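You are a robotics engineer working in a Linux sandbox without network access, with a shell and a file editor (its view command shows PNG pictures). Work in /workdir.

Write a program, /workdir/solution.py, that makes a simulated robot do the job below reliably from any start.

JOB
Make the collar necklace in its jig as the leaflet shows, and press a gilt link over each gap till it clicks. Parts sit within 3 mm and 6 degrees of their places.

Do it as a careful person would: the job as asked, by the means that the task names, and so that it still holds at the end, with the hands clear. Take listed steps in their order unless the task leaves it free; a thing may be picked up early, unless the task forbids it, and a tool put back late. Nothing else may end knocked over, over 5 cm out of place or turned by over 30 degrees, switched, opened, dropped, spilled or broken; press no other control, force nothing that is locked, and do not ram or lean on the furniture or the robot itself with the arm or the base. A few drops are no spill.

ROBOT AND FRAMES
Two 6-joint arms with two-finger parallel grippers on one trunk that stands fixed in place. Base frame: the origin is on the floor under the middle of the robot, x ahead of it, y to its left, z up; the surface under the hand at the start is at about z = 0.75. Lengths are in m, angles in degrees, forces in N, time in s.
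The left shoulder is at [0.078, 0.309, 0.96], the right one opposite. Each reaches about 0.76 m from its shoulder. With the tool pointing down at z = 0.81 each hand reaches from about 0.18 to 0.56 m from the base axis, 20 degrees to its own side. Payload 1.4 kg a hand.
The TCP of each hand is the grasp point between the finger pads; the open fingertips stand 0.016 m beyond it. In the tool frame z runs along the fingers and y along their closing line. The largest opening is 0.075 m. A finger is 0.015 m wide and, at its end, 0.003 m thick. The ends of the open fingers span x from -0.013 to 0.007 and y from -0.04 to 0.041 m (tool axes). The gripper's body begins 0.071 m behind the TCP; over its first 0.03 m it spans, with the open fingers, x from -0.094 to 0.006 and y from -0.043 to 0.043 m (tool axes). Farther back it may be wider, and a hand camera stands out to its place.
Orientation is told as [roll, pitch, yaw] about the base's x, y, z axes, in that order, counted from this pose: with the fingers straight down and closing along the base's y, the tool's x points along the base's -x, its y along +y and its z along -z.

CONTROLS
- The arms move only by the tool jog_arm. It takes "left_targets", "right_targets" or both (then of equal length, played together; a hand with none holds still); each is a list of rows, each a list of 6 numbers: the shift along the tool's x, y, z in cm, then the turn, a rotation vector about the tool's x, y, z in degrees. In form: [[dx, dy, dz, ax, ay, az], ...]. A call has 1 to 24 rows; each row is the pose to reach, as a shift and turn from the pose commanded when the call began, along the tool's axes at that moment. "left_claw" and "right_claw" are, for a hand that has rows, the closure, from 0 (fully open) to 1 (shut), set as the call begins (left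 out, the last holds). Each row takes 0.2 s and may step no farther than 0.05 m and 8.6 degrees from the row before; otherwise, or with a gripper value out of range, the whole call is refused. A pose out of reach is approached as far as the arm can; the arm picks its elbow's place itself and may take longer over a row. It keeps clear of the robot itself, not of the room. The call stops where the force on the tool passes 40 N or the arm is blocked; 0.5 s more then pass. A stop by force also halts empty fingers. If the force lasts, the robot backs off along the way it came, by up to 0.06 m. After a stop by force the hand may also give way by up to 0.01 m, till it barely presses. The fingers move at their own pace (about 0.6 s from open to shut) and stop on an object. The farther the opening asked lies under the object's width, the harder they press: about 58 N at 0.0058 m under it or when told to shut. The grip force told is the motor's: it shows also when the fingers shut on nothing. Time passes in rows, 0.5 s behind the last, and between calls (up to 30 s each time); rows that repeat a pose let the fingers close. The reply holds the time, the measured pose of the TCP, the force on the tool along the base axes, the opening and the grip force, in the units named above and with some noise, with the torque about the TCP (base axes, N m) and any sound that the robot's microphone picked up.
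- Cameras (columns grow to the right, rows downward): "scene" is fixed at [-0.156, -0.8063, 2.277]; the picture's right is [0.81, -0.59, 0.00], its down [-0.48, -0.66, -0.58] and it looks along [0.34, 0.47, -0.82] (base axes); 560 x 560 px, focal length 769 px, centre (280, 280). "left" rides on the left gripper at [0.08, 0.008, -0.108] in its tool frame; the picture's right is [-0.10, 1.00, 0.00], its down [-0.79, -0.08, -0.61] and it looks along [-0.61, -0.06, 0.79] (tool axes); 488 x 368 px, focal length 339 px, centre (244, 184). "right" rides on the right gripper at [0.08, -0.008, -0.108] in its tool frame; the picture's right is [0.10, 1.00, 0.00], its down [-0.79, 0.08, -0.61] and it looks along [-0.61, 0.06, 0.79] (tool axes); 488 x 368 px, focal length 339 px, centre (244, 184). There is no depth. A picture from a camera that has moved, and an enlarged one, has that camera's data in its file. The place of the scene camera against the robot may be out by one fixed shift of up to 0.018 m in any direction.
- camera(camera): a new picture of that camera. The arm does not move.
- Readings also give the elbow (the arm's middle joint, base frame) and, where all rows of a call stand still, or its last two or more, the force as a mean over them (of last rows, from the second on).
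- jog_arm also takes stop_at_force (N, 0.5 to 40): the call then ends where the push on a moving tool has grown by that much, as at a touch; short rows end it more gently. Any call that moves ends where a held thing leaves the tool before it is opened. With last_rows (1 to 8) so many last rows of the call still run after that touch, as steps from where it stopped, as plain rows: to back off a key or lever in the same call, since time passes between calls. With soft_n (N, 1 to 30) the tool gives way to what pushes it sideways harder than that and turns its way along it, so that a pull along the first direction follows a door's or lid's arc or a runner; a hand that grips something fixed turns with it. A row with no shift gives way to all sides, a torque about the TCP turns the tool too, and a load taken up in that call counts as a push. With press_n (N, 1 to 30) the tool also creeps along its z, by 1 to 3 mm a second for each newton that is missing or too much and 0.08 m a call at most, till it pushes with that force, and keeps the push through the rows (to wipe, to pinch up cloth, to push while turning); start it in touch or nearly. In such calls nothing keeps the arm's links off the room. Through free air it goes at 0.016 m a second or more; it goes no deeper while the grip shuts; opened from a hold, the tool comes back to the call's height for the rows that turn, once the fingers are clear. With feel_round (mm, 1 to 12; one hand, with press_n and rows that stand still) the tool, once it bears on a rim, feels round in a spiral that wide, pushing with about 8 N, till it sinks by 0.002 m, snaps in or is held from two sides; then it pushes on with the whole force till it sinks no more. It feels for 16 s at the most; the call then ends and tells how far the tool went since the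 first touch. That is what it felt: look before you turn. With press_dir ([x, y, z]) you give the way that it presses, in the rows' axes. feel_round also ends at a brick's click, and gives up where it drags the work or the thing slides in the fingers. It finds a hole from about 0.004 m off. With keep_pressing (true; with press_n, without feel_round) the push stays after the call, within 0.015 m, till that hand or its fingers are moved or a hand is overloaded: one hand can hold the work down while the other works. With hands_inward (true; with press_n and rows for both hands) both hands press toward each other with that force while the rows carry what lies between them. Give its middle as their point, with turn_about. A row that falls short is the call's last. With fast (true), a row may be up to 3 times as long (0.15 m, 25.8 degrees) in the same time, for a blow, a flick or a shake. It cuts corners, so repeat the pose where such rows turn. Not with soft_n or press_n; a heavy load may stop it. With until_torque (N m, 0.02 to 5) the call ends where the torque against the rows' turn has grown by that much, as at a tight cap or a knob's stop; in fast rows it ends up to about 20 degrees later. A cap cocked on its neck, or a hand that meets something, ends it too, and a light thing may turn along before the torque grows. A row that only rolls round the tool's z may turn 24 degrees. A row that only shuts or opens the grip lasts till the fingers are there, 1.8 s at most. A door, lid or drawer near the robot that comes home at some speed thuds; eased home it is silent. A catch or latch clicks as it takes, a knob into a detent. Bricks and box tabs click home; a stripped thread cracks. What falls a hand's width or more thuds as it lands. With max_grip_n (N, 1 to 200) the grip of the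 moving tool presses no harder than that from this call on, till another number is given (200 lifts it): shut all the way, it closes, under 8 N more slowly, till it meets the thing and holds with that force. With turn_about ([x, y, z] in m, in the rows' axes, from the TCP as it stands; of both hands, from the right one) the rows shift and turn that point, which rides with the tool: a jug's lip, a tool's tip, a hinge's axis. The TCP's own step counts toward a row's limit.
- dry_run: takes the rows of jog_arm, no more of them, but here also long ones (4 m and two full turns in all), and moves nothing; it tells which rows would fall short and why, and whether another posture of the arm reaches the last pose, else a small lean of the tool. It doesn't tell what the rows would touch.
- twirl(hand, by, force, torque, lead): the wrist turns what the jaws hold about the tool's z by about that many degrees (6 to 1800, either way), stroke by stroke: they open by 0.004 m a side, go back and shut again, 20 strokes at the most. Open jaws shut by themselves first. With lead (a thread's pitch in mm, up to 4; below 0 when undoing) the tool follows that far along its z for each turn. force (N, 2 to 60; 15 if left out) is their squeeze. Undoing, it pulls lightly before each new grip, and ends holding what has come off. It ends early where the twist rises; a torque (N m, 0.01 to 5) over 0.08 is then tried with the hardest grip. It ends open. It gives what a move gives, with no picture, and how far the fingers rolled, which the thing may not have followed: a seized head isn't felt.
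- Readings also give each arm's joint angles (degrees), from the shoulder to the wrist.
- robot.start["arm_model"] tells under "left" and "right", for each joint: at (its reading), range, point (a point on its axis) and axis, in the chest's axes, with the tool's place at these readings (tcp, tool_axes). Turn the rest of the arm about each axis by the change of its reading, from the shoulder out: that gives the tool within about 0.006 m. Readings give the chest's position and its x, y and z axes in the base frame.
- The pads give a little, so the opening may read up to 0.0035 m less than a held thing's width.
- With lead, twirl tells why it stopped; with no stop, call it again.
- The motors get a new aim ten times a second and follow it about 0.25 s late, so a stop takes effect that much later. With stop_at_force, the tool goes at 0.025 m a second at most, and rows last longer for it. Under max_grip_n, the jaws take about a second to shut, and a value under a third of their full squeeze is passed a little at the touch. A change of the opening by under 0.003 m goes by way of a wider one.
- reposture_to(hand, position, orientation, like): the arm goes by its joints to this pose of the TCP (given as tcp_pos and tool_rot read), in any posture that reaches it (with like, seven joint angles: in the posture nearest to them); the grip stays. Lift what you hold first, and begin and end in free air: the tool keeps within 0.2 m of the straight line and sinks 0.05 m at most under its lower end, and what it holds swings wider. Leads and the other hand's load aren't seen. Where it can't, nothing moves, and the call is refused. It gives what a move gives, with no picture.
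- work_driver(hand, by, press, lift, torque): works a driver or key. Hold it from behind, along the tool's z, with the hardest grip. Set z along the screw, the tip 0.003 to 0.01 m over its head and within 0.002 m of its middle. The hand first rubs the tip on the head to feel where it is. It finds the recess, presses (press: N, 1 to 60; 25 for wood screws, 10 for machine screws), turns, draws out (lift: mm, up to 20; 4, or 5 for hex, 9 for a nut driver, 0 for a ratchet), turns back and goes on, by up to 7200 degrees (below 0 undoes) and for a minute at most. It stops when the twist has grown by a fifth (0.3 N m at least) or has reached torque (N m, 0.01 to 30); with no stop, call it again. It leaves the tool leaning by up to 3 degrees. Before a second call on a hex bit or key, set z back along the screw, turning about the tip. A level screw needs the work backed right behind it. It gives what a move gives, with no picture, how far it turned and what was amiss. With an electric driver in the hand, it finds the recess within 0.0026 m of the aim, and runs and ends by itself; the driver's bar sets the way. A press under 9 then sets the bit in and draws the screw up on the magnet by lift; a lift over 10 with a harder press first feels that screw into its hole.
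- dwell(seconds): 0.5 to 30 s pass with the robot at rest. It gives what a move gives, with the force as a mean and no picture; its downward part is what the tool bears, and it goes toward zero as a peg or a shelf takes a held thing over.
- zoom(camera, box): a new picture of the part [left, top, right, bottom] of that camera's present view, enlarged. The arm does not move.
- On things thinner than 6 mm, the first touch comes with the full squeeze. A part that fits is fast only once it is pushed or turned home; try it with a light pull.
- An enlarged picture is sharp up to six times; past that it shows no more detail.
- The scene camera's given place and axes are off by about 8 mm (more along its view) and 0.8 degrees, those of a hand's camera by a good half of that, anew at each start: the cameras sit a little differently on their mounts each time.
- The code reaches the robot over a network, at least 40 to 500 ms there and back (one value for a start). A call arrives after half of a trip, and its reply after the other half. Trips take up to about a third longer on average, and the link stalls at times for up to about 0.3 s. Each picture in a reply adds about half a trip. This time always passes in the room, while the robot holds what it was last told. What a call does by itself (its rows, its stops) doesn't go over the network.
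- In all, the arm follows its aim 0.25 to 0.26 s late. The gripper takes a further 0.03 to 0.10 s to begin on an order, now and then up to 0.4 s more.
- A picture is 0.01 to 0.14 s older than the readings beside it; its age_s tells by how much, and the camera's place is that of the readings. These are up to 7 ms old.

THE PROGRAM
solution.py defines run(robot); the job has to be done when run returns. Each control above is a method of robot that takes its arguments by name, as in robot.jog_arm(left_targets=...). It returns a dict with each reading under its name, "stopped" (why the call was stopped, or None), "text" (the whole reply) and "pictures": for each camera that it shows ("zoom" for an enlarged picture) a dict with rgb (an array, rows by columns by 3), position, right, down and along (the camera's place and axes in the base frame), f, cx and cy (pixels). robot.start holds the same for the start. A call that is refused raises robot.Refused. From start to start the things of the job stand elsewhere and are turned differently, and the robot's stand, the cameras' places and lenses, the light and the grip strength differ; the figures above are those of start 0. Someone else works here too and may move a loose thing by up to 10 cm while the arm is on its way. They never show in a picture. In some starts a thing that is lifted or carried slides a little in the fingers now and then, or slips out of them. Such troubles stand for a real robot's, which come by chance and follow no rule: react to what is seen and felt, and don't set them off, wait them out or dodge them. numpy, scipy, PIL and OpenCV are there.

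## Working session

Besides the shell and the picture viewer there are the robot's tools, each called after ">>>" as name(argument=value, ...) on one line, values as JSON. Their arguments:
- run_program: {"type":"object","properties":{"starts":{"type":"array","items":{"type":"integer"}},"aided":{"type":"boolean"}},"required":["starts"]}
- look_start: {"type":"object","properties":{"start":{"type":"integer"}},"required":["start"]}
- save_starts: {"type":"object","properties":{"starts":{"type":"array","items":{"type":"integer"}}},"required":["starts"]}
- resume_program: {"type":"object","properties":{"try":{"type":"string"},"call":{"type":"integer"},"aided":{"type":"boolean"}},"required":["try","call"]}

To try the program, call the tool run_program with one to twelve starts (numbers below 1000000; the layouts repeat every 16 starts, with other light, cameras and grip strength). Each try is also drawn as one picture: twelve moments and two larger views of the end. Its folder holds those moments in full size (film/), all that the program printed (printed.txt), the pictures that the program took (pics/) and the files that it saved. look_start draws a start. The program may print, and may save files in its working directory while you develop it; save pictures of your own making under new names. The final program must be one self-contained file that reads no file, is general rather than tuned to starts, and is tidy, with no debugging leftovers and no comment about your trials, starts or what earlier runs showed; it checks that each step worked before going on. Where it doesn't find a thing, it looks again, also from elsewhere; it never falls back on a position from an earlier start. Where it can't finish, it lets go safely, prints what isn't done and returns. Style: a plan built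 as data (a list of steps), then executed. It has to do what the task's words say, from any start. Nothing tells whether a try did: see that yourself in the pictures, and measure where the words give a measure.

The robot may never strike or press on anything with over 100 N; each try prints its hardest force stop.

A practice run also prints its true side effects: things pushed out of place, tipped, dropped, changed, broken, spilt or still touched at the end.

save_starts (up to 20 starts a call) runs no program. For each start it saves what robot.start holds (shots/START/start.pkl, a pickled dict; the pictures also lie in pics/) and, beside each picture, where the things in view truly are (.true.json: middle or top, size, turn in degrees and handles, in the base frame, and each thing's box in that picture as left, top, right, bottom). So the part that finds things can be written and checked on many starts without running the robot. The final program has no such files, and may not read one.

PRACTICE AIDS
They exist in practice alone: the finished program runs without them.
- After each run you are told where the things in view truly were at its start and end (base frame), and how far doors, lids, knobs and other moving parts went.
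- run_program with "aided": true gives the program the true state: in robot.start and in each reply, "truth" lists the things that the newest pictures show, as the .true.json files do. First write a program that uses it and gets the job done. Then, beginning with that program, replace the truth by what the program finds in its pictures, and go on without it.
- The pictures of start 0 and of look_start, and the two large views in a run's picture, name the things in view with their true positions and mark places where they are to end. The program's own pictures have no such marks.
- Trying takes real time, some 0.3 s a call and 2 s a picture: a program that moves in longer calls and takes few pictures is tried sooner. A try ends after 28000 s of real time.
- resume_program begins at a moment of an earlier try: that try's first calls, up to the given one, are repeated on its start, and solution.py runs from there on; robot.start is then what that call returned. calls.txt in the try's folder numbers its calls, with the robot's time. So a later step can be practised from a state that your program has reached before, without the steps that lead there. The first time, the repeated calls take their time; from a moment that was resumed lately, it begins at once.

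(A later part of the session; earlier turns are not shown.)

```bash
cd /workdir; wc -l src/*.py; cat build.sh; cat src/a_geom.py src/b_vision.py
```

```text
  281 src/a_geom.py
  326 src/b_vision.py
  158 src/c_room.py
  254 src/d_arm.py
  226 src/e_bench.py
  119 src/f_plan.py
  348 src/g_job.py
   65 src/z_dev.py
 1777 total
#!/bin/bash
# build.sh [experiment.py]  -> dev build ; build.sh final -> clean
cd /workdir
if [ "$1" = final ]; then cat src/[a-y]_*.py | grep -v '^ *note(' > solution.py
else { cat src/[a-y]_*.py; echo "main = globals().get('run')"; cat src/z_dev.py $@; } > solution.py; fi
python3 -m py_compile solution.py && wc -l solution.py
"""Makes the collar necklace in its jig: nine plaques into their pockets, nine links over the gaps.

All work is planned in the work frame: the base frame's height, but with its origin under the jig's
middle and the big pocket toward -x. Each arm learns where it stands in that frame from pictures of
the jig. Poses are 4 x 4 matrices, lengths are metres and angles are radians.
"""
import contextlib
import copy
import itertools
from collections import Counter, namedtuple

import cv2
import numpy as np
from numpy.linalg import inv, norm
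from scipy.optimize import least_squares
from scipy.spatial.transform import Rotation

MM, DEG = 0.001, np.pi / 180
X, Y, Z = 0, 1, 2

# ---------------------------------------------------------------------------------------- the plan

Step = namedtuple('Step', 'action kind bearing', defaults=(None, None))

# The leaflet's order. Bearings are degrees round the jig's middle; the big pocket is at 180.
PLAN = [
    Step('calibrate'),
    Step('survey'),
    Step('lay', 'white', 180),
    Step('lay', 'red', 140), Step('lay', 'red', -140),
    Step('lay', 'green', 100), Step('lay', 'green', -100),
    Step('lay', 'blue', 60), Step('lay', 'blue', -60),
    Step('lay', 'yellow', 20), Step('lay', 'yellow', -20),
    Step('inspect'),
    Step('survey'),
    *(Step('join', 'link', gap) for gap in (160, 120, 80, 40, 0, -40, -80, -120, -160)),
    Step('secure'),
    Step('withdraw'),
]


class Setback(Exception):
    """An action did not turn out as meant; the step may be tried again."""


# ---------------------------------------------------------------------------------------- geometry

def turn(axis, angle):
    """Pose, or array of poses, turned about a coordinate axis."""
    angle = np.asarray(angle, float)
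    pose = np.zeros(angle.shape + (4, 4)) + np.eye(4)
    i, j = (axis + 1) % 3, (axis + 2) % 3
    pose[..., i, i] = pose[..., j, j] = np.cos(angle)
    pose[..., j, i], pose[..., i, j] = np.sin(angle), -np.sin(angle)
    return pose


def shift(x=0.0, y=0.0, z=0.0):
    """Pose, or array of poses, shifted along the coordinate axes."""
    offset = np.stack(np.broadcast_arrays(x, y, z), -1)
    pose = np.zeros(offset.shape[:-1] + (4, 4)) + np.eye(4)
    pose[..., :3, 3] = offset
    return pose


def carried(pose, points):
    """Points given in a pose's own frame, in the outer frame."""
    return points @ pose[..., :3, :3].swapaxes(-1, -2) + pose[..., None, :3, 3]


def nudged(pose, motion):
    """The pose shifted by motion[:3] and turned about its own origin by the vector motion[3:]."""
    result = shift(*(pose[:3, 3] + motion[:3]))
    result[:3, :3] = Rotation.from_rotvec(motion[3:6]).as_matrix() @ pose[:3, :3]
    return result


def motion_between(start, end):
    """The motion with which nudged() takes start to end."""
    spin = Rotation.from_matrix(end[:3, :3] @ start[:3, :3].T).as_rotvec()
    return np.r_[end[:3, 3] - start[:3, 3], spin]


def unit(vectors):
    return vectors / np.maximum(norm(vectors, axis=-1, keepdims=True), 1e-12)


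def ramp(value, zero, one):
    return np.clip((value - zero) / (one - zero), 0, 1)


def grid(*axes):
    """Every combination of the given values, as one flat array for each axis."""
    return [a.ravel() for a in np.meshgrid(*axes, indexing='ij')]


def spread(along_mm, about_deg):
    """Standard deviations of a pose, from millimetres and degrees."""
    return np.r_[np.full(3, MM) * along_mm, np.full(3, DEG) * about_deg]


def mirrored(half_mm):
    half = np.array(half_mm) * MM
    return np.r_[half, half[::-1] * [-1, 1]]


def rectangle(x0, x1, y0, y1):
    return np.array([[x0, y0], [x1, y0], [x1, y1], [x0, y1]])


def circle(radius, count=12):
    angle = np.arange(count) * 2 * np.pi / count
    return radius * np.c_[np.cos(angle), np.sin(angle)]


def widened(outline, margin):
    """A convex, anticlockwise outline with all its edges moved outward."""
    normal = unit(np.roll(outline, -1, 0) - outline)[:, ::-1] * [1, -1]
    before = np.roll(normal, 1, 0)
    return outline + margin * (normal + before) / (1 + (normal * before).sum(1))[:, None]


def level(outline, z):
    return np.c_[outline, np.full(len(outline), z)]


def along_edges(corners, pitch):
    """Points spread over the edges of a closed polygon, and the edge's direction at each."""
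    edges = np.roll(corners, -1, 0) - corners
    ends = np.cumsum(norm(edges, axis=1))
    run = np.arange(pitch / 2, ends[-1], pitch)
    index = np.searchsorted(ends, run)
    direction = unit(edges)[index]
    return (corners + edges)[index] - direction * (ends[index] - run)[:, None], direction


# ----------------------------------------------------------------------------------------- the kit

TABLE_Z, BOARD_Z, RAIL_Z, JIG_Z = 0.750, 0.758, 0.768, 0.770
JIG_RADIUS, RING_RADIUS = 0.126, 0.0617
RIM_HEIGHT = 3 * MM
RIM_SLOPE = np.array([(0.38, 0), (0.38, 1.6), (1.4, 2.6)]) * MM  # a rim's inner side: out from the plaque, and up
RIM_BACK = np.array([(3.35, 0), (3.35, 1.6), (3.35, 2.6)]) * MM
PLAQUE_HEIGHT = 10.8 * MM
HOLE_ACROSS, HOLE_OUT = 16.25 * MM, 13.2 * MM
LINK_SIZE, PEG_LENGTH, PEG_SPAN = np.array([28.8, 12, 9]) * MM, 8 * MM, 21.2 * MM
SLOT_XS, SLOT_YS = (-0.03, 0.03, 0.09), (-0.325, -0.155)
SMALL_OUTLINE = mirrored([(18.8, 0), (29.7, 30), (25.8, 33.95)])
BIG_OUTLINE = mirrored([(18.8, 0), (29.7, 30), (26.85, 46.85), (13.8, 56.85)])

# solids: convex point sets; top: corners of the sharp-edged top face, if there is one.
Shape = namedtuple('Shape', 'solids top size')


def plaque_shape(outline):
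    """A plaque about its middle: y points away from the jig's middle, z out of the painted face."""
    size = np.r_[np.ptp(outline, axis=0), PLAQUE_HEIGHT]
    top = level(outline - [0, size[Y] / 2], PLAQUE_HEIGHT / 2)
    return Shape([np.r_[top, top * [1, 1, -1]]], top, size)


def link_shape():
    """A link about the middle of its bar: x runs along the bar, the pegs point to -z."""
    rounding = np.array([2.8, 2.7, 1.9]) * MM
    ways = unit(np.array(grid(*[(-1, -0.5, -0.01, 0.01, 0.5, 1)] * 3)).T)
    bar = np.sign(ways) * (LINK_SIZE / 2 - rounding) + ways * rounding
    peg = np.vstack([level(circle(radius * MM), -LINK_SIZE[Z] / 2 - part * PEG_LENGTH)
                     for radius, part in ((1.6, 0), (1.9, 0.6), (0.7, 0.975))])
    return Shape([bar, peg + [PEG_SPAN / 2, 0, 0], peg - [PEG_SPAN / 2, 0, 0]], None, LINK_SIZE)


PAINTS = ('red', 'green', 'blue', 'yellow')
SHAPES = dict.fromkeys(PAINTS, plaque_shape(SMALL_OUTLINE))
SHAPES.update(white=plaque_shape(BIG_OUTLINE), link=link_shape())
POCKETS = {step.bearing: step.kind for step in PLAN if step.action == 'lay'}


def seat_of(kind, bearing):
    """Where a part belongs."""
    if kind == 'link':
        radius = (RING_RADIUS + HOLE_OUT) * np.cos(20 * DEG) + HOLE_ACROSS * np.sin(20 * DEG)
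        height = PLAQUE_HEIGHT + LINK_SIZE[Z] / 2
    else:
        radius, height = RING_RADIUS + SHAPES[kind].size[Y] / 2, PLAQUE_HEIGHT / 2
    return turn(Z, (bearing - 90) * DEG) @ shift(0, radius, JIG_Z + height)


def toe_in(kind):
    """How a part is held in its seat: a plaque leans on its inner edge, so that the pocket's taper guides it."""
    toe = shift(0, -SHAPES[kind].size[Y] / 2, -PLAQUE_HEIGHT / 2)
    return np.eye(4) if kind == 'link' else toe @ turn(X, 6 * DEG) @ inv(toe)


def pocket_outline(bearing):
    kind = POCKETS[bearing]
    return carried(seat_of(kind, bearing), SHAPES[kind].top)[:, :2]


def rim_sections():
    """Cross sections of the pockets' rims over the jig's floor, and the rim's direction at each."""
    sections, directions = [], []
    for bearing in POCKETS:
        outline = level(pocket_outline(bearing), 0)
        for index, (a, b) in enumerate(zip(outline, np.roll(outline, -1, 0))):
            if index == len(outline) - 2 or norm(b - a) < 0.01:
                continue
            out = np.cross(unit(b - a), [0, 0, 1])
            back = RIM_BACK if index else RIM_SLOPE * [-1, 1] - [2 * a @ out, 0]  # neighbours' rims lie back to back
            for part in np.linspace(0.15, 0.85, int(norm(b - a) / 0.005)):
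                sections.append([a + (b - a) * part + out * across + [0, 0, up] for across, up in np.r_[RIM_SLOPE, back]])
                directions.append(unit(b - a))
    return np.array(sections), np.array(directions)


RIMS, RIM_DIRECTIONS = rim_sections()
JIG = shift(z=JIG_Z)


# --------------------------------------------------------------------------------------- the robot

UPPER_ARM, FOREARM, FOREARM_BEND, WRIST_LINK, SHOULDER_OUT = 0.264, 0.25224, 13.76 * DEG, 0.07395, 0.02
TIP_FROM_TCP = shift(z=0.016)  # poses of the hand are those of the point between the fingers' ends
TIP_FROM_WRIST = shift(0.044, 0, 0.1823)
JOINT_LOW = np.array([-135, -60, 27, -82, -80, -114]) * DEG
JOINT_HIGH = np.array([135, 112, 165, 82, 80, 114]) * DEG
INWARD_SWING = 64 * DEG  # how far the robot lets an arm cross in front of its trunk
WIDEST = 0.075

# Sections of a finger in mm: height over its end, back edge, front edge, thickness.
FINGER = np.array([(0, -5.5, 6, 2.2), (25, -30.5, 6, 7.2), (48, -55, 6, 15.5), (65, -96, 6, 22),
                   (87, -96, 6, 24)]) * MM


def arm_frames(joints):
    """Poses of upper arm, forearm, both wrist links, hand and tip, from the arm's own base."""
    q = np.moveaxis(joints, -1, 0)
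    upper = turn(Z, q[0]) @ shift(SHOULDER_OUT) @ turn(Y, q[1])
    fore = upper @ shift(z=UPPER_ARM) @ turn(Y, q[2])
    pitch = fore @ shift(-FOREARM * np.sin(FOREARM_BEND), 0, FOREARM * np.cos(FOREARM_BEND)) @ turn(Y, q[3])
    wrist = pitch @ shift(z=WRIST_LINK) @ turn(X, q[4])
    hand = wrist @ turn(Z, q[5])
    return upper, fore, pitch, wrist, hand, hand @ TIP_FROM_WRIST


def arm_joints(tip, least_elbow=FOREARM_BEND):
    """The joint angles for poses of the tip; beyond the arm's reach, those that stretch it toward them."""
    x, y, z = np.moveaxis((tip @ inv(TIP_FROM_WRIST))[..., :3, 3], -1, 0)
    swing = np.arctan2(y, x)
    local = turn(Z, -swing) @ tip
    pitch = np.arctan2(local[..., 0, 2], local[..., 2, 2]) % (2 * np.pi)
    side = -np.arcsin(local[..., 1, 2].clip(-1, 1))
    rest = turn(X, -side) @ turn(Y, -pitch) @ local
    out, up = np.hypot(x, y) - SHOULDER_OUT - WRIST_LINK * np.sin(pitch), z - WRIST_LINK * np.cos(pitch)
    cosine = ((out ** 2 + up ** 2 - UPPER_ARM ** 2 - FOREARM ** 2) / (2 * UPPER_ARM * FOREARM)).clip(-1, 1)
    bend = np.maximum(np.arccos(cosine), least_elbow - FOREARM_BEND)
    lift = np.arctan2(out, up) - np.arctan2(FOREARM * np.sin(bend), UPPER_ARM + FOREARM * np.cos(bend))
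    elbow = bend + FOREARM_BEND
    roll = np.arctan2(rest[..., 1, 0], rest[..., 0, 0])
    return np.stack([swing, lift, elbow, pitch - lift - elbow, side, roll], -1)


def gravity_torques(joints):
    """Roughly what the arm's own weight puts on each joint but the first, in N m."""
    frames = arm_frames(joints)[:5]
    masses = ((1.47, (0, 0, 0.13)), (1.0, (-0.03, 0, 0.12)), (0.47, (0, 0, 0.06)), (0.4, (0, 0, 0)),
              (0.9, (0.009, 0, 0.071)))
    centres = [(mass, (frame @ shift(*centre))[..., :3, 3]) for frame, (mass, centre) in zip(frames, masses)]
    torques = []
    for index, (frame, axis) in enumerate(zip(frames, (Y, Y, Y, X, Z))):
        moment = sum(mass * (centre - frame[..., :3, 3]) for mass, centre in centres[index:])
        torques.append((np.cross(moment, [0, 0, -9.81]) * frame[..., :3, axis]).sum(-1))
    return np.stack(torques, -1)


def finger_solids(opening, pieces=len(FINGER) - 1):
    """Convex pieces of both fingers, from their ends up."""
    return [np.array([(x, side * (opening / 2 + 0.2 * MM + y), -up) for up, back, front, thick in FINGER[i:i + 2]
                      for x in (back, front) for y in (0, thick)])
            for side in (-1, 1) for i in range(pieces)]


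# ------------------------------------------------------------------------------------------ seeing

class Shot:
    """A hand camera's picture; pose has x to the picture's right, y down it and z along the view."""

    def __init__(self, picture, tip, mount, opening, balance):
        self.rgb = cv2.GaussianBlur(np.float32(picture['rgb'] * balance), (0, 0), 0.6)
        self.focal, self.centre = picture['f'], np.array([picture['cx'], picture['cy']]) - 0.5
        self.tip, self.pose, self.opening = tip, tip @ mount, opening
        self.free = np.ones(self.rgb.shape[:2], np.float32)
        palm = np.array(grid((-0.02, 0.008), (-0.06, 0.06), (-0.085, -0.1))).T
        self.blank(*(carried(tip, solid) for solid in finger_solids(opening) + [palm]))

    def blank(self, *solids):
        """Marks what convex solids cover as not to be looked at."""
        for solid in solids:
            corners = cv2.convexHull(self.project(solid).clip(-1e4, 1e4).round().astype(np.int32))
            cv2.fillConvexPoly(self.free, corners, 0)
            cv2.polylines(self.free, [corners], True, 0, int(self.focal / 110) + 1)

    def seen_from(self, frame):
        """The same picture, with the camera's pose told in another frame."""
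        shot = copy.copy(self)
        shot.pose = inv(frame) @ self.pose
        return shot

    @property
    def eye(self):
        return self.pose[:3, 3]

    def project(self, points):
        seen = (points - self.eye) @ self.pose[:3, :3]
        return seen[..., :2] / np.maximum(seen[..., 2:], MM) * self.focal + self.centre

    def ground(self, pixels, height):
        """Where the rays through pixels meet a level plane."""
        rays = (pixels - self.centre) / self.focal @ self.pose[:3, :2].T + self.pose[:3, 2]
        return self.eye + rays * (height - self.eye[Z]) / np.minimum(rays[..., 2:], -0.01)

    def scale(self, point):
        """Pixels a metre, at a point's distance."""
        return self.focal / max((point - self.eye) @ self.pose[:3, 2], 0.05)

    def across(self, points, directions):
        """Unit vectors in the picture at right angles to edges through the points."""
        return unit(self.project(points + MM * directions) - self.project(points))[:, ::-1] * [1, -1]

    def sight_planes(self, pixels, normals):
        """Normals of the planes through the camera and through lines in the picture."""
        lean = (normals * (self.centre - pixels)).sum(1) / self.focal
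        return unit(np.c_[normals, lean]) @ self.pose[:3, :3].T


def sample(image, pixels):
    pixels = np.float32(pixels)
    return cv2.remap(image, pixels[..., 0], pixels[..., 1], cv2.INTER_LINEAR)


def warmth(rgb):
    """High on the jig's pale wood and low on its rims, with or without a sheen."""
< truncated lines 358-373 >
...k': (50, 17, 0.28, 0.46), 'wood': (35, 20, 0.1, 0.2)}[kind]
    return ramp(abs((hue - middle + 180) % 360 - 180), width + 7, width) * ramp(saturation, pale, full)


def patch_likeness(kind, rgb):
    """As likeness(), but gilt has to be redder than yellow paint."""
    redness = (rgb[..., 0] - rgb[..., 1]) / (np.ptp(rgb, axis=-1) + 1)
    return likeness(kind, rgb) * (ramp(redness, 0.03, 0.2).clip(0.35) if kind == 'link' else 1)


def surface_likeness(kind, rgb):
    """As likeness(), but gilt may gleam, white may lie in shadow and paint may be paled by a sheen."""
    if kind == 'link':
        gleam = ramp(rgb[..., 1], 150, 190) * ramp(rgb @ [-2, 3, -1], 12, 30) * ramp(rgb @ [1, -1, 0], -15, -3)
        return np.maximum(patch_likeness(kind, rgb), 0.5 * gleam)
    if kind == 'white':
        return np.sqrt(ramp(rgb.min(-1), 45, 220)) * ramp(np.ptp(rgb, axis=-1) / (rgb.max(-1) + 8), 0.26, 0.14)
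    if kind not in PAINTS:
        return likeness(kind, rgb)
    sheen = (rgb.min(-1, keepdims=True) - 90).clip(0) * (0.5 if kind == 'yellow' else 1)
    paled = np.maximum(likeness(kind, rgb - sheen), likeness('white', rgb) * (1 - likeness('wood', rgb)))
    return np.maximum(likeness(kind, rgb), paled)


def peak(scores, offsets):
    """For each row of scores: the offset of its highest value, between samples, and that value."""
    rows, best = np.arange(len(scores)), scores.argmax(1)
    inner = best.clip(1, len(offsets) - 2)
    before, top, after = (scores[rows, inner + k] for k in (-1, 0, 1))
    between = ((after - before) / np.maximum(4 * top - 2 * before - 2 * after, 1e-6)).clip(-0.5, 0.5)
    return offsets[inner] + between * (offsets[1] - offsets[0]), top * (best == inner)


# points: on the model, in its own frame; planes: where the picture shows them; support: 0 to 1.
Edges = namedtuple('Edges', 'points planes support')
NO_EDGES = Edges(np.zeros((0, 3)), np.zeros((0, 3)), np.zeros(0))


class Fit(namedtuple('Fit', 'pose matched in_sight stiffness')):
    """A pose, with how many of the model's edge points the pictures bear out, of so many in sight."""

    @property
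    def share(self):
        return self.matched / max(self.in_sight, 25)


def rim_edges(shot, pose, reach, hidden=None):
    """Finds the dark bands of the jig's rims within reach of where a pose of the jig puts them."""
    world = carried(pose, RIMS)
    pixels, normals = shot.project(world), shot.across(world[:, 0], RIM_DIRECTIONS @ pose[:3, :3].T)
    extent, rows = (pixels * normals[:, None]).sum(2), np.arange(len(RIMS))
    first, last = extent.argmin(1), extent.argmax(1)
    scale = shot.scale(pose[:3, 3])
    span, side = max(reach * scale, 2), max(0.7 * MM * scale, 0.8)
    offsets, step = np.arange(-span, span + 0.1, 0.5), normals[:, None]
    falls, usable = [], 1
    for corner, out in ((first, -side * step), (last, side * step)):
        line = pixels[rows, corner][:, None] + offsets[:, None] * step
        beside, on = (warmth(sample(shot.rgb, line + way)) for way in (out, -out))
        falls.append((beside - on).clip(0) / beside.max(1, keepdims=True))
        usable = usable * likeness('wood', sample(shot.rgb, line + 2.5 * out)) * sample(shot.free, line)
    offset, strength = peak(2 * np.sqrt(falls[0] * falls[1]) * usable, offsets)
    middle = (pixels[rows, first] + pixels[rows, last]) / 2
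    keep = sample(shot.free, middle[None])[0] > 0.99
    if hidden:
        keep &= ~hidden(world.mean(1), shot.eye)
    planes = shot.sight_planes(middle + offset[:, None] * normals, normals)
    return Edges((RIMS[rows, first] + RIMS[rows, last])[keep] / 2, planes[keep], ramp(strength, 0.1, 0.25)[keep])


def outline_probes(shot, shape, pose):
    """Points on a shape's outline and top edges, their outward ways in the picture, and which are creases."""
    solids = [carried(pose, solid) for solid in shape.solids]
    loops = [solid[cv2.convexHull(np.float32(shot.project(solid)), returnPoints=False)[:, 0]] for solid in solids]
    borders = [np.float32(shot.project(loop)) for loop in loops]
    probes = []
    for loop in loops + ([] if shape.top is None else [carried(pose, shape.top)]):
        crease = len(probes) == len(loops)
        points, directions = along_edges(loop, 1.5 * MM)
        pixels, normals = shot.project(points), shot.across(points, directions)
        normals *= np.sign(((pixels - pixels.mean(0)) * normals).sum(1))[:, None]
        beyond = pixels + normals * 0.8 * MM * shot.scale(points[0])
        inside = np.array([any(cv2.pointPolygonTest(border, tuple(p), False) > 0 for border in borders)
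                           for p in beyond])
        probes.append(np.c_[points, normals, inside][inside == crease])
    probes = np.vstack(probes)
    return probes[:, :3], probes[:, 3:5], probes[:, 5] > 0


def outline_edges(shot, pose, reach, kind, shape, hidden=None):
    """Finds the edges of a thing within reach of where a pose of it puts them."""
    points, normals, crease = outline_probes(shot, shape, pose)
    pixels, scale = shot.project(points), shot.scale(pose[:3, 3])
    keep = sample(shot.free, pixels[None])[0] > 0.99
    if hidden:
        keep &= ~hidden(points, shot.eye)
    if not keep.any():
        return NO_EDGES
    points, pixels, normals, crease = points[keep], pixels[keep], normals[keep], crease[keep]
    span, side = max(reach * scale, 1.5), max(0.7 * MM * scale, 1.5)
    offsets, out = np.arange(-span, span + 0.1, 0.5), normals[:, None]
    line = pixels[:, None] + offsets[:, None] * out
    inner, outer = (sample(shot.rgb, line + way * out) for way in (-0.9, 0.9))
    within, without = (sum(surface_likeness(kind, sample(shot.rgb, line + way * k * side * out)) for k in (1, 2)) / 2
                       for way in (-1, 1))
    without = np.maximum(without, 0.8 * surface_likeness(kind, sample(shot.rgb, line + 4 * side * out)))
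    contrast = norm(inner - outer, axis=2) / (norm(inner + outer, axis=2).mean(1, keepdims=True) / 2 + 30)
    brighter = (inner - outer).mean(2)
    lit = (brighter > 0) & (np.ptp(outer, axis=2) - np.ptp(inner, axis=2) < 0.2 * brighter)  # and not a white dot
    fitting = np.where(crease[:, None], within * lit, ramp(within - without, 0.05, 0.5))
    scores = contrast * fitting * (sample(shot.free, line + side * out) > 0.99)
    offset, strength = peak(scores * (1 - 0.5 * (offsets / span) ** 2), offsets)
    offset += 0.08 * MM * scale  # a thing darkens toward its rim, which makes it look smaller
    planes = shot.sight_planes(pixels + offset[:, None] * normals, normals)
    return Edges(carried(inv(pose), points), planes, ramp(strength, 0.03, 0.1))


def refine(guess, doubt, shots, find_edges, reaches_mm):
    """Moves a pose until its model's edges lie on those in the shots; two shots may disagree a little."""
    pose, rift, sides = guess, np.zeros(3), np.arange(len(shots)) - (len(shots) - 1) / 2
    trust = np.r_[doubt, np.full(3, 0.4 * MM)] ** -2
    for reach in np.array(reaches_mm) * MM:
        found = [find_edges(shot, shift(*side * rift) @ pose, reach) for shot, side in zip(shots, sides)]
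        points, planes, support = (np.concatenate(column) for column in zip(*found))
        wanted = np.concatenate([edges.planes @ shot.eye for edges, shot in zip(found, shots)])
        parting = planes * np.repeat(sides, [len(edges.points) for edges in found])[:, None]
        for _ in range(3):
            world = carried(pose, points)
            miss = wanted - (planes * world).sum(1) - parting @ rift
            slopes = np.c_[planes, np.cross(world - pose[:3, 3], planes), parting]
            weight = support / (1 + (2 * miss / reach) ** 2) ** 2 / (0.3 * MM + reach / 4) ** 2
            stiffness = slopes.T @ (slopes * weight[:, None]) + np.diag(trust)
            pull = slopes.T @ (weight * miss) + np.r_[motion_between(pose, guess), -rift] * trust
            change = np.linalg.solve(stiffness, pull)
            pose, rift = nudged(pose, change), rift + change[6:]
    return Fit(pose, (support * ramp(abs(miss), reach, reach / 3)).sum(), len(points), stiffness[:6, :6])


def fit_part(kind, guess, doubt, shots, reaches_mm=(5, 4, 3, 2, 1.3, 1), hidden=None):
    def find_edges(shot, pose, reach):
        return outline_edges(shot, pose, reach, kind, SHAPES[kind], hidden)
    return refine(guess, doubt, shots, find_edges, reaches_mm)


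def search_jig(shot, near, radius, yaws):
    """Seeks the rims' pattern round a pose, allowing for a camera that is some degrees off."""
    cell, half = 3 * MM, 44
    size = int(0.012 * shot.scale(near[:3, 3])) | 1
    dark = cv2.morphologyEx(np.log(warmth(shot.rgb)), cv2.MORPH_BLACKHAT, np.ones((size, size), np.uint8))
    wood = cv2.erode(cv2.blur(likeness('wood', shot.rgb), (5, 5)), np.ones((5, 5), np.uint8))
    dark = cv2.GaussianBlur(dark.clip(0, 0.5) * wood * shot.free, (0, 0), 2)
    patterns = []
    for yaw in yaws:
        pattern = np.zeros((2 * half + 1,) * 2, np.float32)
        spots = (carried(turn(Z, yaw), RIMS.mean(1)) / cell).round().astype(int) + half
        pattern[spots[:, X], spots[:, Y]] = 1
        patterns.append(cv2.GaussianBlur(pattern, (0, 0), 1) - cv2.GaussianBlur(pattern, (0, 0), 3))
    ticks = np.arange(-radius - half * cell, radius + half * cell, cell)
    plane = level(np.array(grid(ticks, ticks)).T, 0).reshape(len(ticks), len(ticks), 3)
    best, best_pose = -np.inf, near
    for rise, roll, pitch in itertools.product((-0.02, 0, 0.02), *[np.array([-6, -2, 2, 6]) * DEG] * 2):
        pose = near @ shift(z=rise) @ turn(X, roll) @ turn(Y, pitch)
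        flat = sample(dark, shot.project(carried(pose, plane)))
        for yaw, pattern in zip(yaws, patterns):
            _, score, _, (column, row) = cv2.minMaxLoc(cv2.matchTemplate(flat, pattern, cv2.TM_CCORR))
            if score > best:
                best, best_pose = score, pose @ shift(ticks[row + half], ticks[column + half]) @ turn(Z, yaw)
    return refine(best_pose, spread(30, 10), [shot], rim_edges, (10, 8, 6, 4, 2.5, 1.5, 1.2))


def resting_ways(kind):
    """The ways a part can lie on a level surface: for each, its poses at all yaws."""
    if kind != 'link':
        return [turn(Z, np.arange(0, 360, 10) * DEG) @ shift(z=PLAQUE_HEIGHT / 2)]
    return [turn(Z, np.arange(0, span, 12) * DEG) @ shift(z=height) @ turn(X, roll * DEG)
            for roll, span, height in ((0, 180, LINK_SIZE[Z] / 2 + PEG_LENGTH), (90, 180, LINK_SIZE[Y] / 2),
                                       (-90, 180, LINK_SIZE[Y] / 2), (180, 180, LINK_SIZE[Z] / 2))]


def best_overlay(kind, poses, shots):
    """Of poses that differ in yaw only, the one whose outline covers the kind's colour best, shifted there."""
    shape, middle = SHAPES[kind], poses[0, :3, 3]
    moves = np.array(grid(np.arange(-18, 19, 1.5), np.arange(-18, 19, 1.5), np.arange(-9, 13, 3))).T * MM
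    scores = np.zeros((len(poses), len(moves))) - abs(moves[:, Z]) / MM
    half = int(norm(shape.size) / 2 / MM) + 8
    for shot in shots:
        cell, centre = shot.scale(middle) * MM, shot.project(middle)
        spots = ((shot.project(middle + moves) - centre) / cell).round().astype(int)
        reach = abs(spots).max()
        pixels = centre + cell * np.dstack(np.meshgrid(*[np.arange(-reach - half, reach + half + 1)] * 2))
        evidence = (patch_likeness(kind, sample(shot.rgb, pixels)) - 0.4) * sample(shot.free, pixels)
        for score, pose in zip(scores, poses):
            mask = np.zeros((2 * half + 1,) * 2, np.float32)
            for solid in [shape.top] if kind == 'white' else shape.solids:
                corners = (shot.project(carried(pose, solid)) - centre) / cell + half
                cv2.fillConvexPoly(mask, cv2.convexHull(corners.round().astype(np.int32)), 1)
            mask -= 0.3 * cv2.dilate(mask, np.ones((7, 7), np.uint8))
            match = cv2.matchTemplate(np.float32(evidence), mask, cv2.TM_CCORR)
            score += match[spots[:, 1] + reach, spots[:, 0] + reach]
    which, move = np.unravel_index(scores.argmax(), scores.shape)
    return shift(*moves[move]) @ poses[which]


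def recognise(kind, spot, shots, relief):
    """The pose of a part that lies near a spot of a surface, whichever way up."""
    def fitted(guess, tilt):
        return fit_part(kind, guess, spread(8, (tilt, tilt, 10)), shots, hidden=relief.hides)

    def merit(fit):
        points = carried(fit.pose, np.vstack(SHAPES[kind].solids))
        sunk = (relief.height(points[:, None] + level(circle(3 * MM, 6), 0)).min(1) - points[:, Z]).max()
        afloat = relief.gap(points, 3).min()
        return fit.matched - 0.5 * fit.in_sight - 30 * ramp(sunk, 2 * MM, 7 * MM) - 10 * ramp(afloat, 3 * MM, 8 * MM)

    flat = [fitted(best_overlay(kind, shift(*spot) @ poses, shots), 0.05) for poses in resting_ways(kind)]
    leaning = [fitted(nudged(fit.pose, np.r_[0, 0, 0, lean, 0]), 10) for fit in flat for lean in circle(12 * DEG, 4)]
    flat, leaning = max(flat, key=merit), max(leaning, key=merit)
    plainly = abs(leaning.pose[Z, :3]).max() < np.cos(5 * DEG) and merit(leaning) > merit(flat) + 0.05 * flat.in_sight
    return leaning if plainly else flat


def colour_share(kind, pose, shot, hidden):
    """How much of a part's middle shows its colour, give or take a little; None where it is out of sight."""
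    size = SHAPES[kind].size
    points = carried(pose, level(circle(0.38, 24) * size[:2], 0 if kind == 'link' else size[Z] / 2))
    pixels = shot.project(points + level(np.r_[[(0, 0)], circle(3 * MM, 6), circle(6 * MM)], 0)[:, None])
    seen = (sample(shot.free, pixels).min(0) > 0.99) & ~hidden(points, shot.eye)
    return surface_likeness(kind, sample(shot.rgb, pixels))[:, seen].mean(1).max() if seen.mean() > 0.7 else None


def likely_spots(kind, shots, relief, hints):
    """Places where the shots show a patch of a part's colour and size, the likeliest first."""
    cell = 2 * MM
    xs, ys = np.arange(-0.22, 0.26, cell), np.arange(-0.58, 0.58, cell)
    plane = level(np.array(grid(xs, ys)).T, RAIL_Z).reshape(len(xs), len(ys), 3)
    blur = np.sqrt(SHAPES[kind].size[:2].prod()) / cell / 3
    total, views = 0, 0
    for shot in shots:
        pixels = shot.project(plane).clip(-1e4, 1e4)
        patches = sample(np.float32(patch_likeness(kind, shot.rgb) * shot.free), pixels)
        total += (cv2.GaussianBlur(patches, (0, 0), blur) - 1.2 * cv2.GaussianBlur(patches, (0, 0), 2.5 * blur)).clip(0)
        views += sample(shot.free, pixels)
    scores = np.float32(total / np.maximum(cv2.GaussianBlur(views, (0, 0), blur), 1))
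    peaks = (scores == cv2.dilate(scores, np.ones((11, 11), np.uint8))) & (scores > 0.08)
    peaks &= (relief.height(plane) < 0.79) & (plane[..., X] > xs[1])
    for hint in hints:
        scores += 0.2 * ramp(norm(plane[..., :2] - hint, axis=2), 0.1, 0.02)
    note('spots', kind, sorted(np.c_[scores[peaks] * 100, plane[peaks][:, :2] / MM].astype(int).tolist())[::-1][:12])
    return plane[peaks][np.argsort(-scores[peaks])]
```

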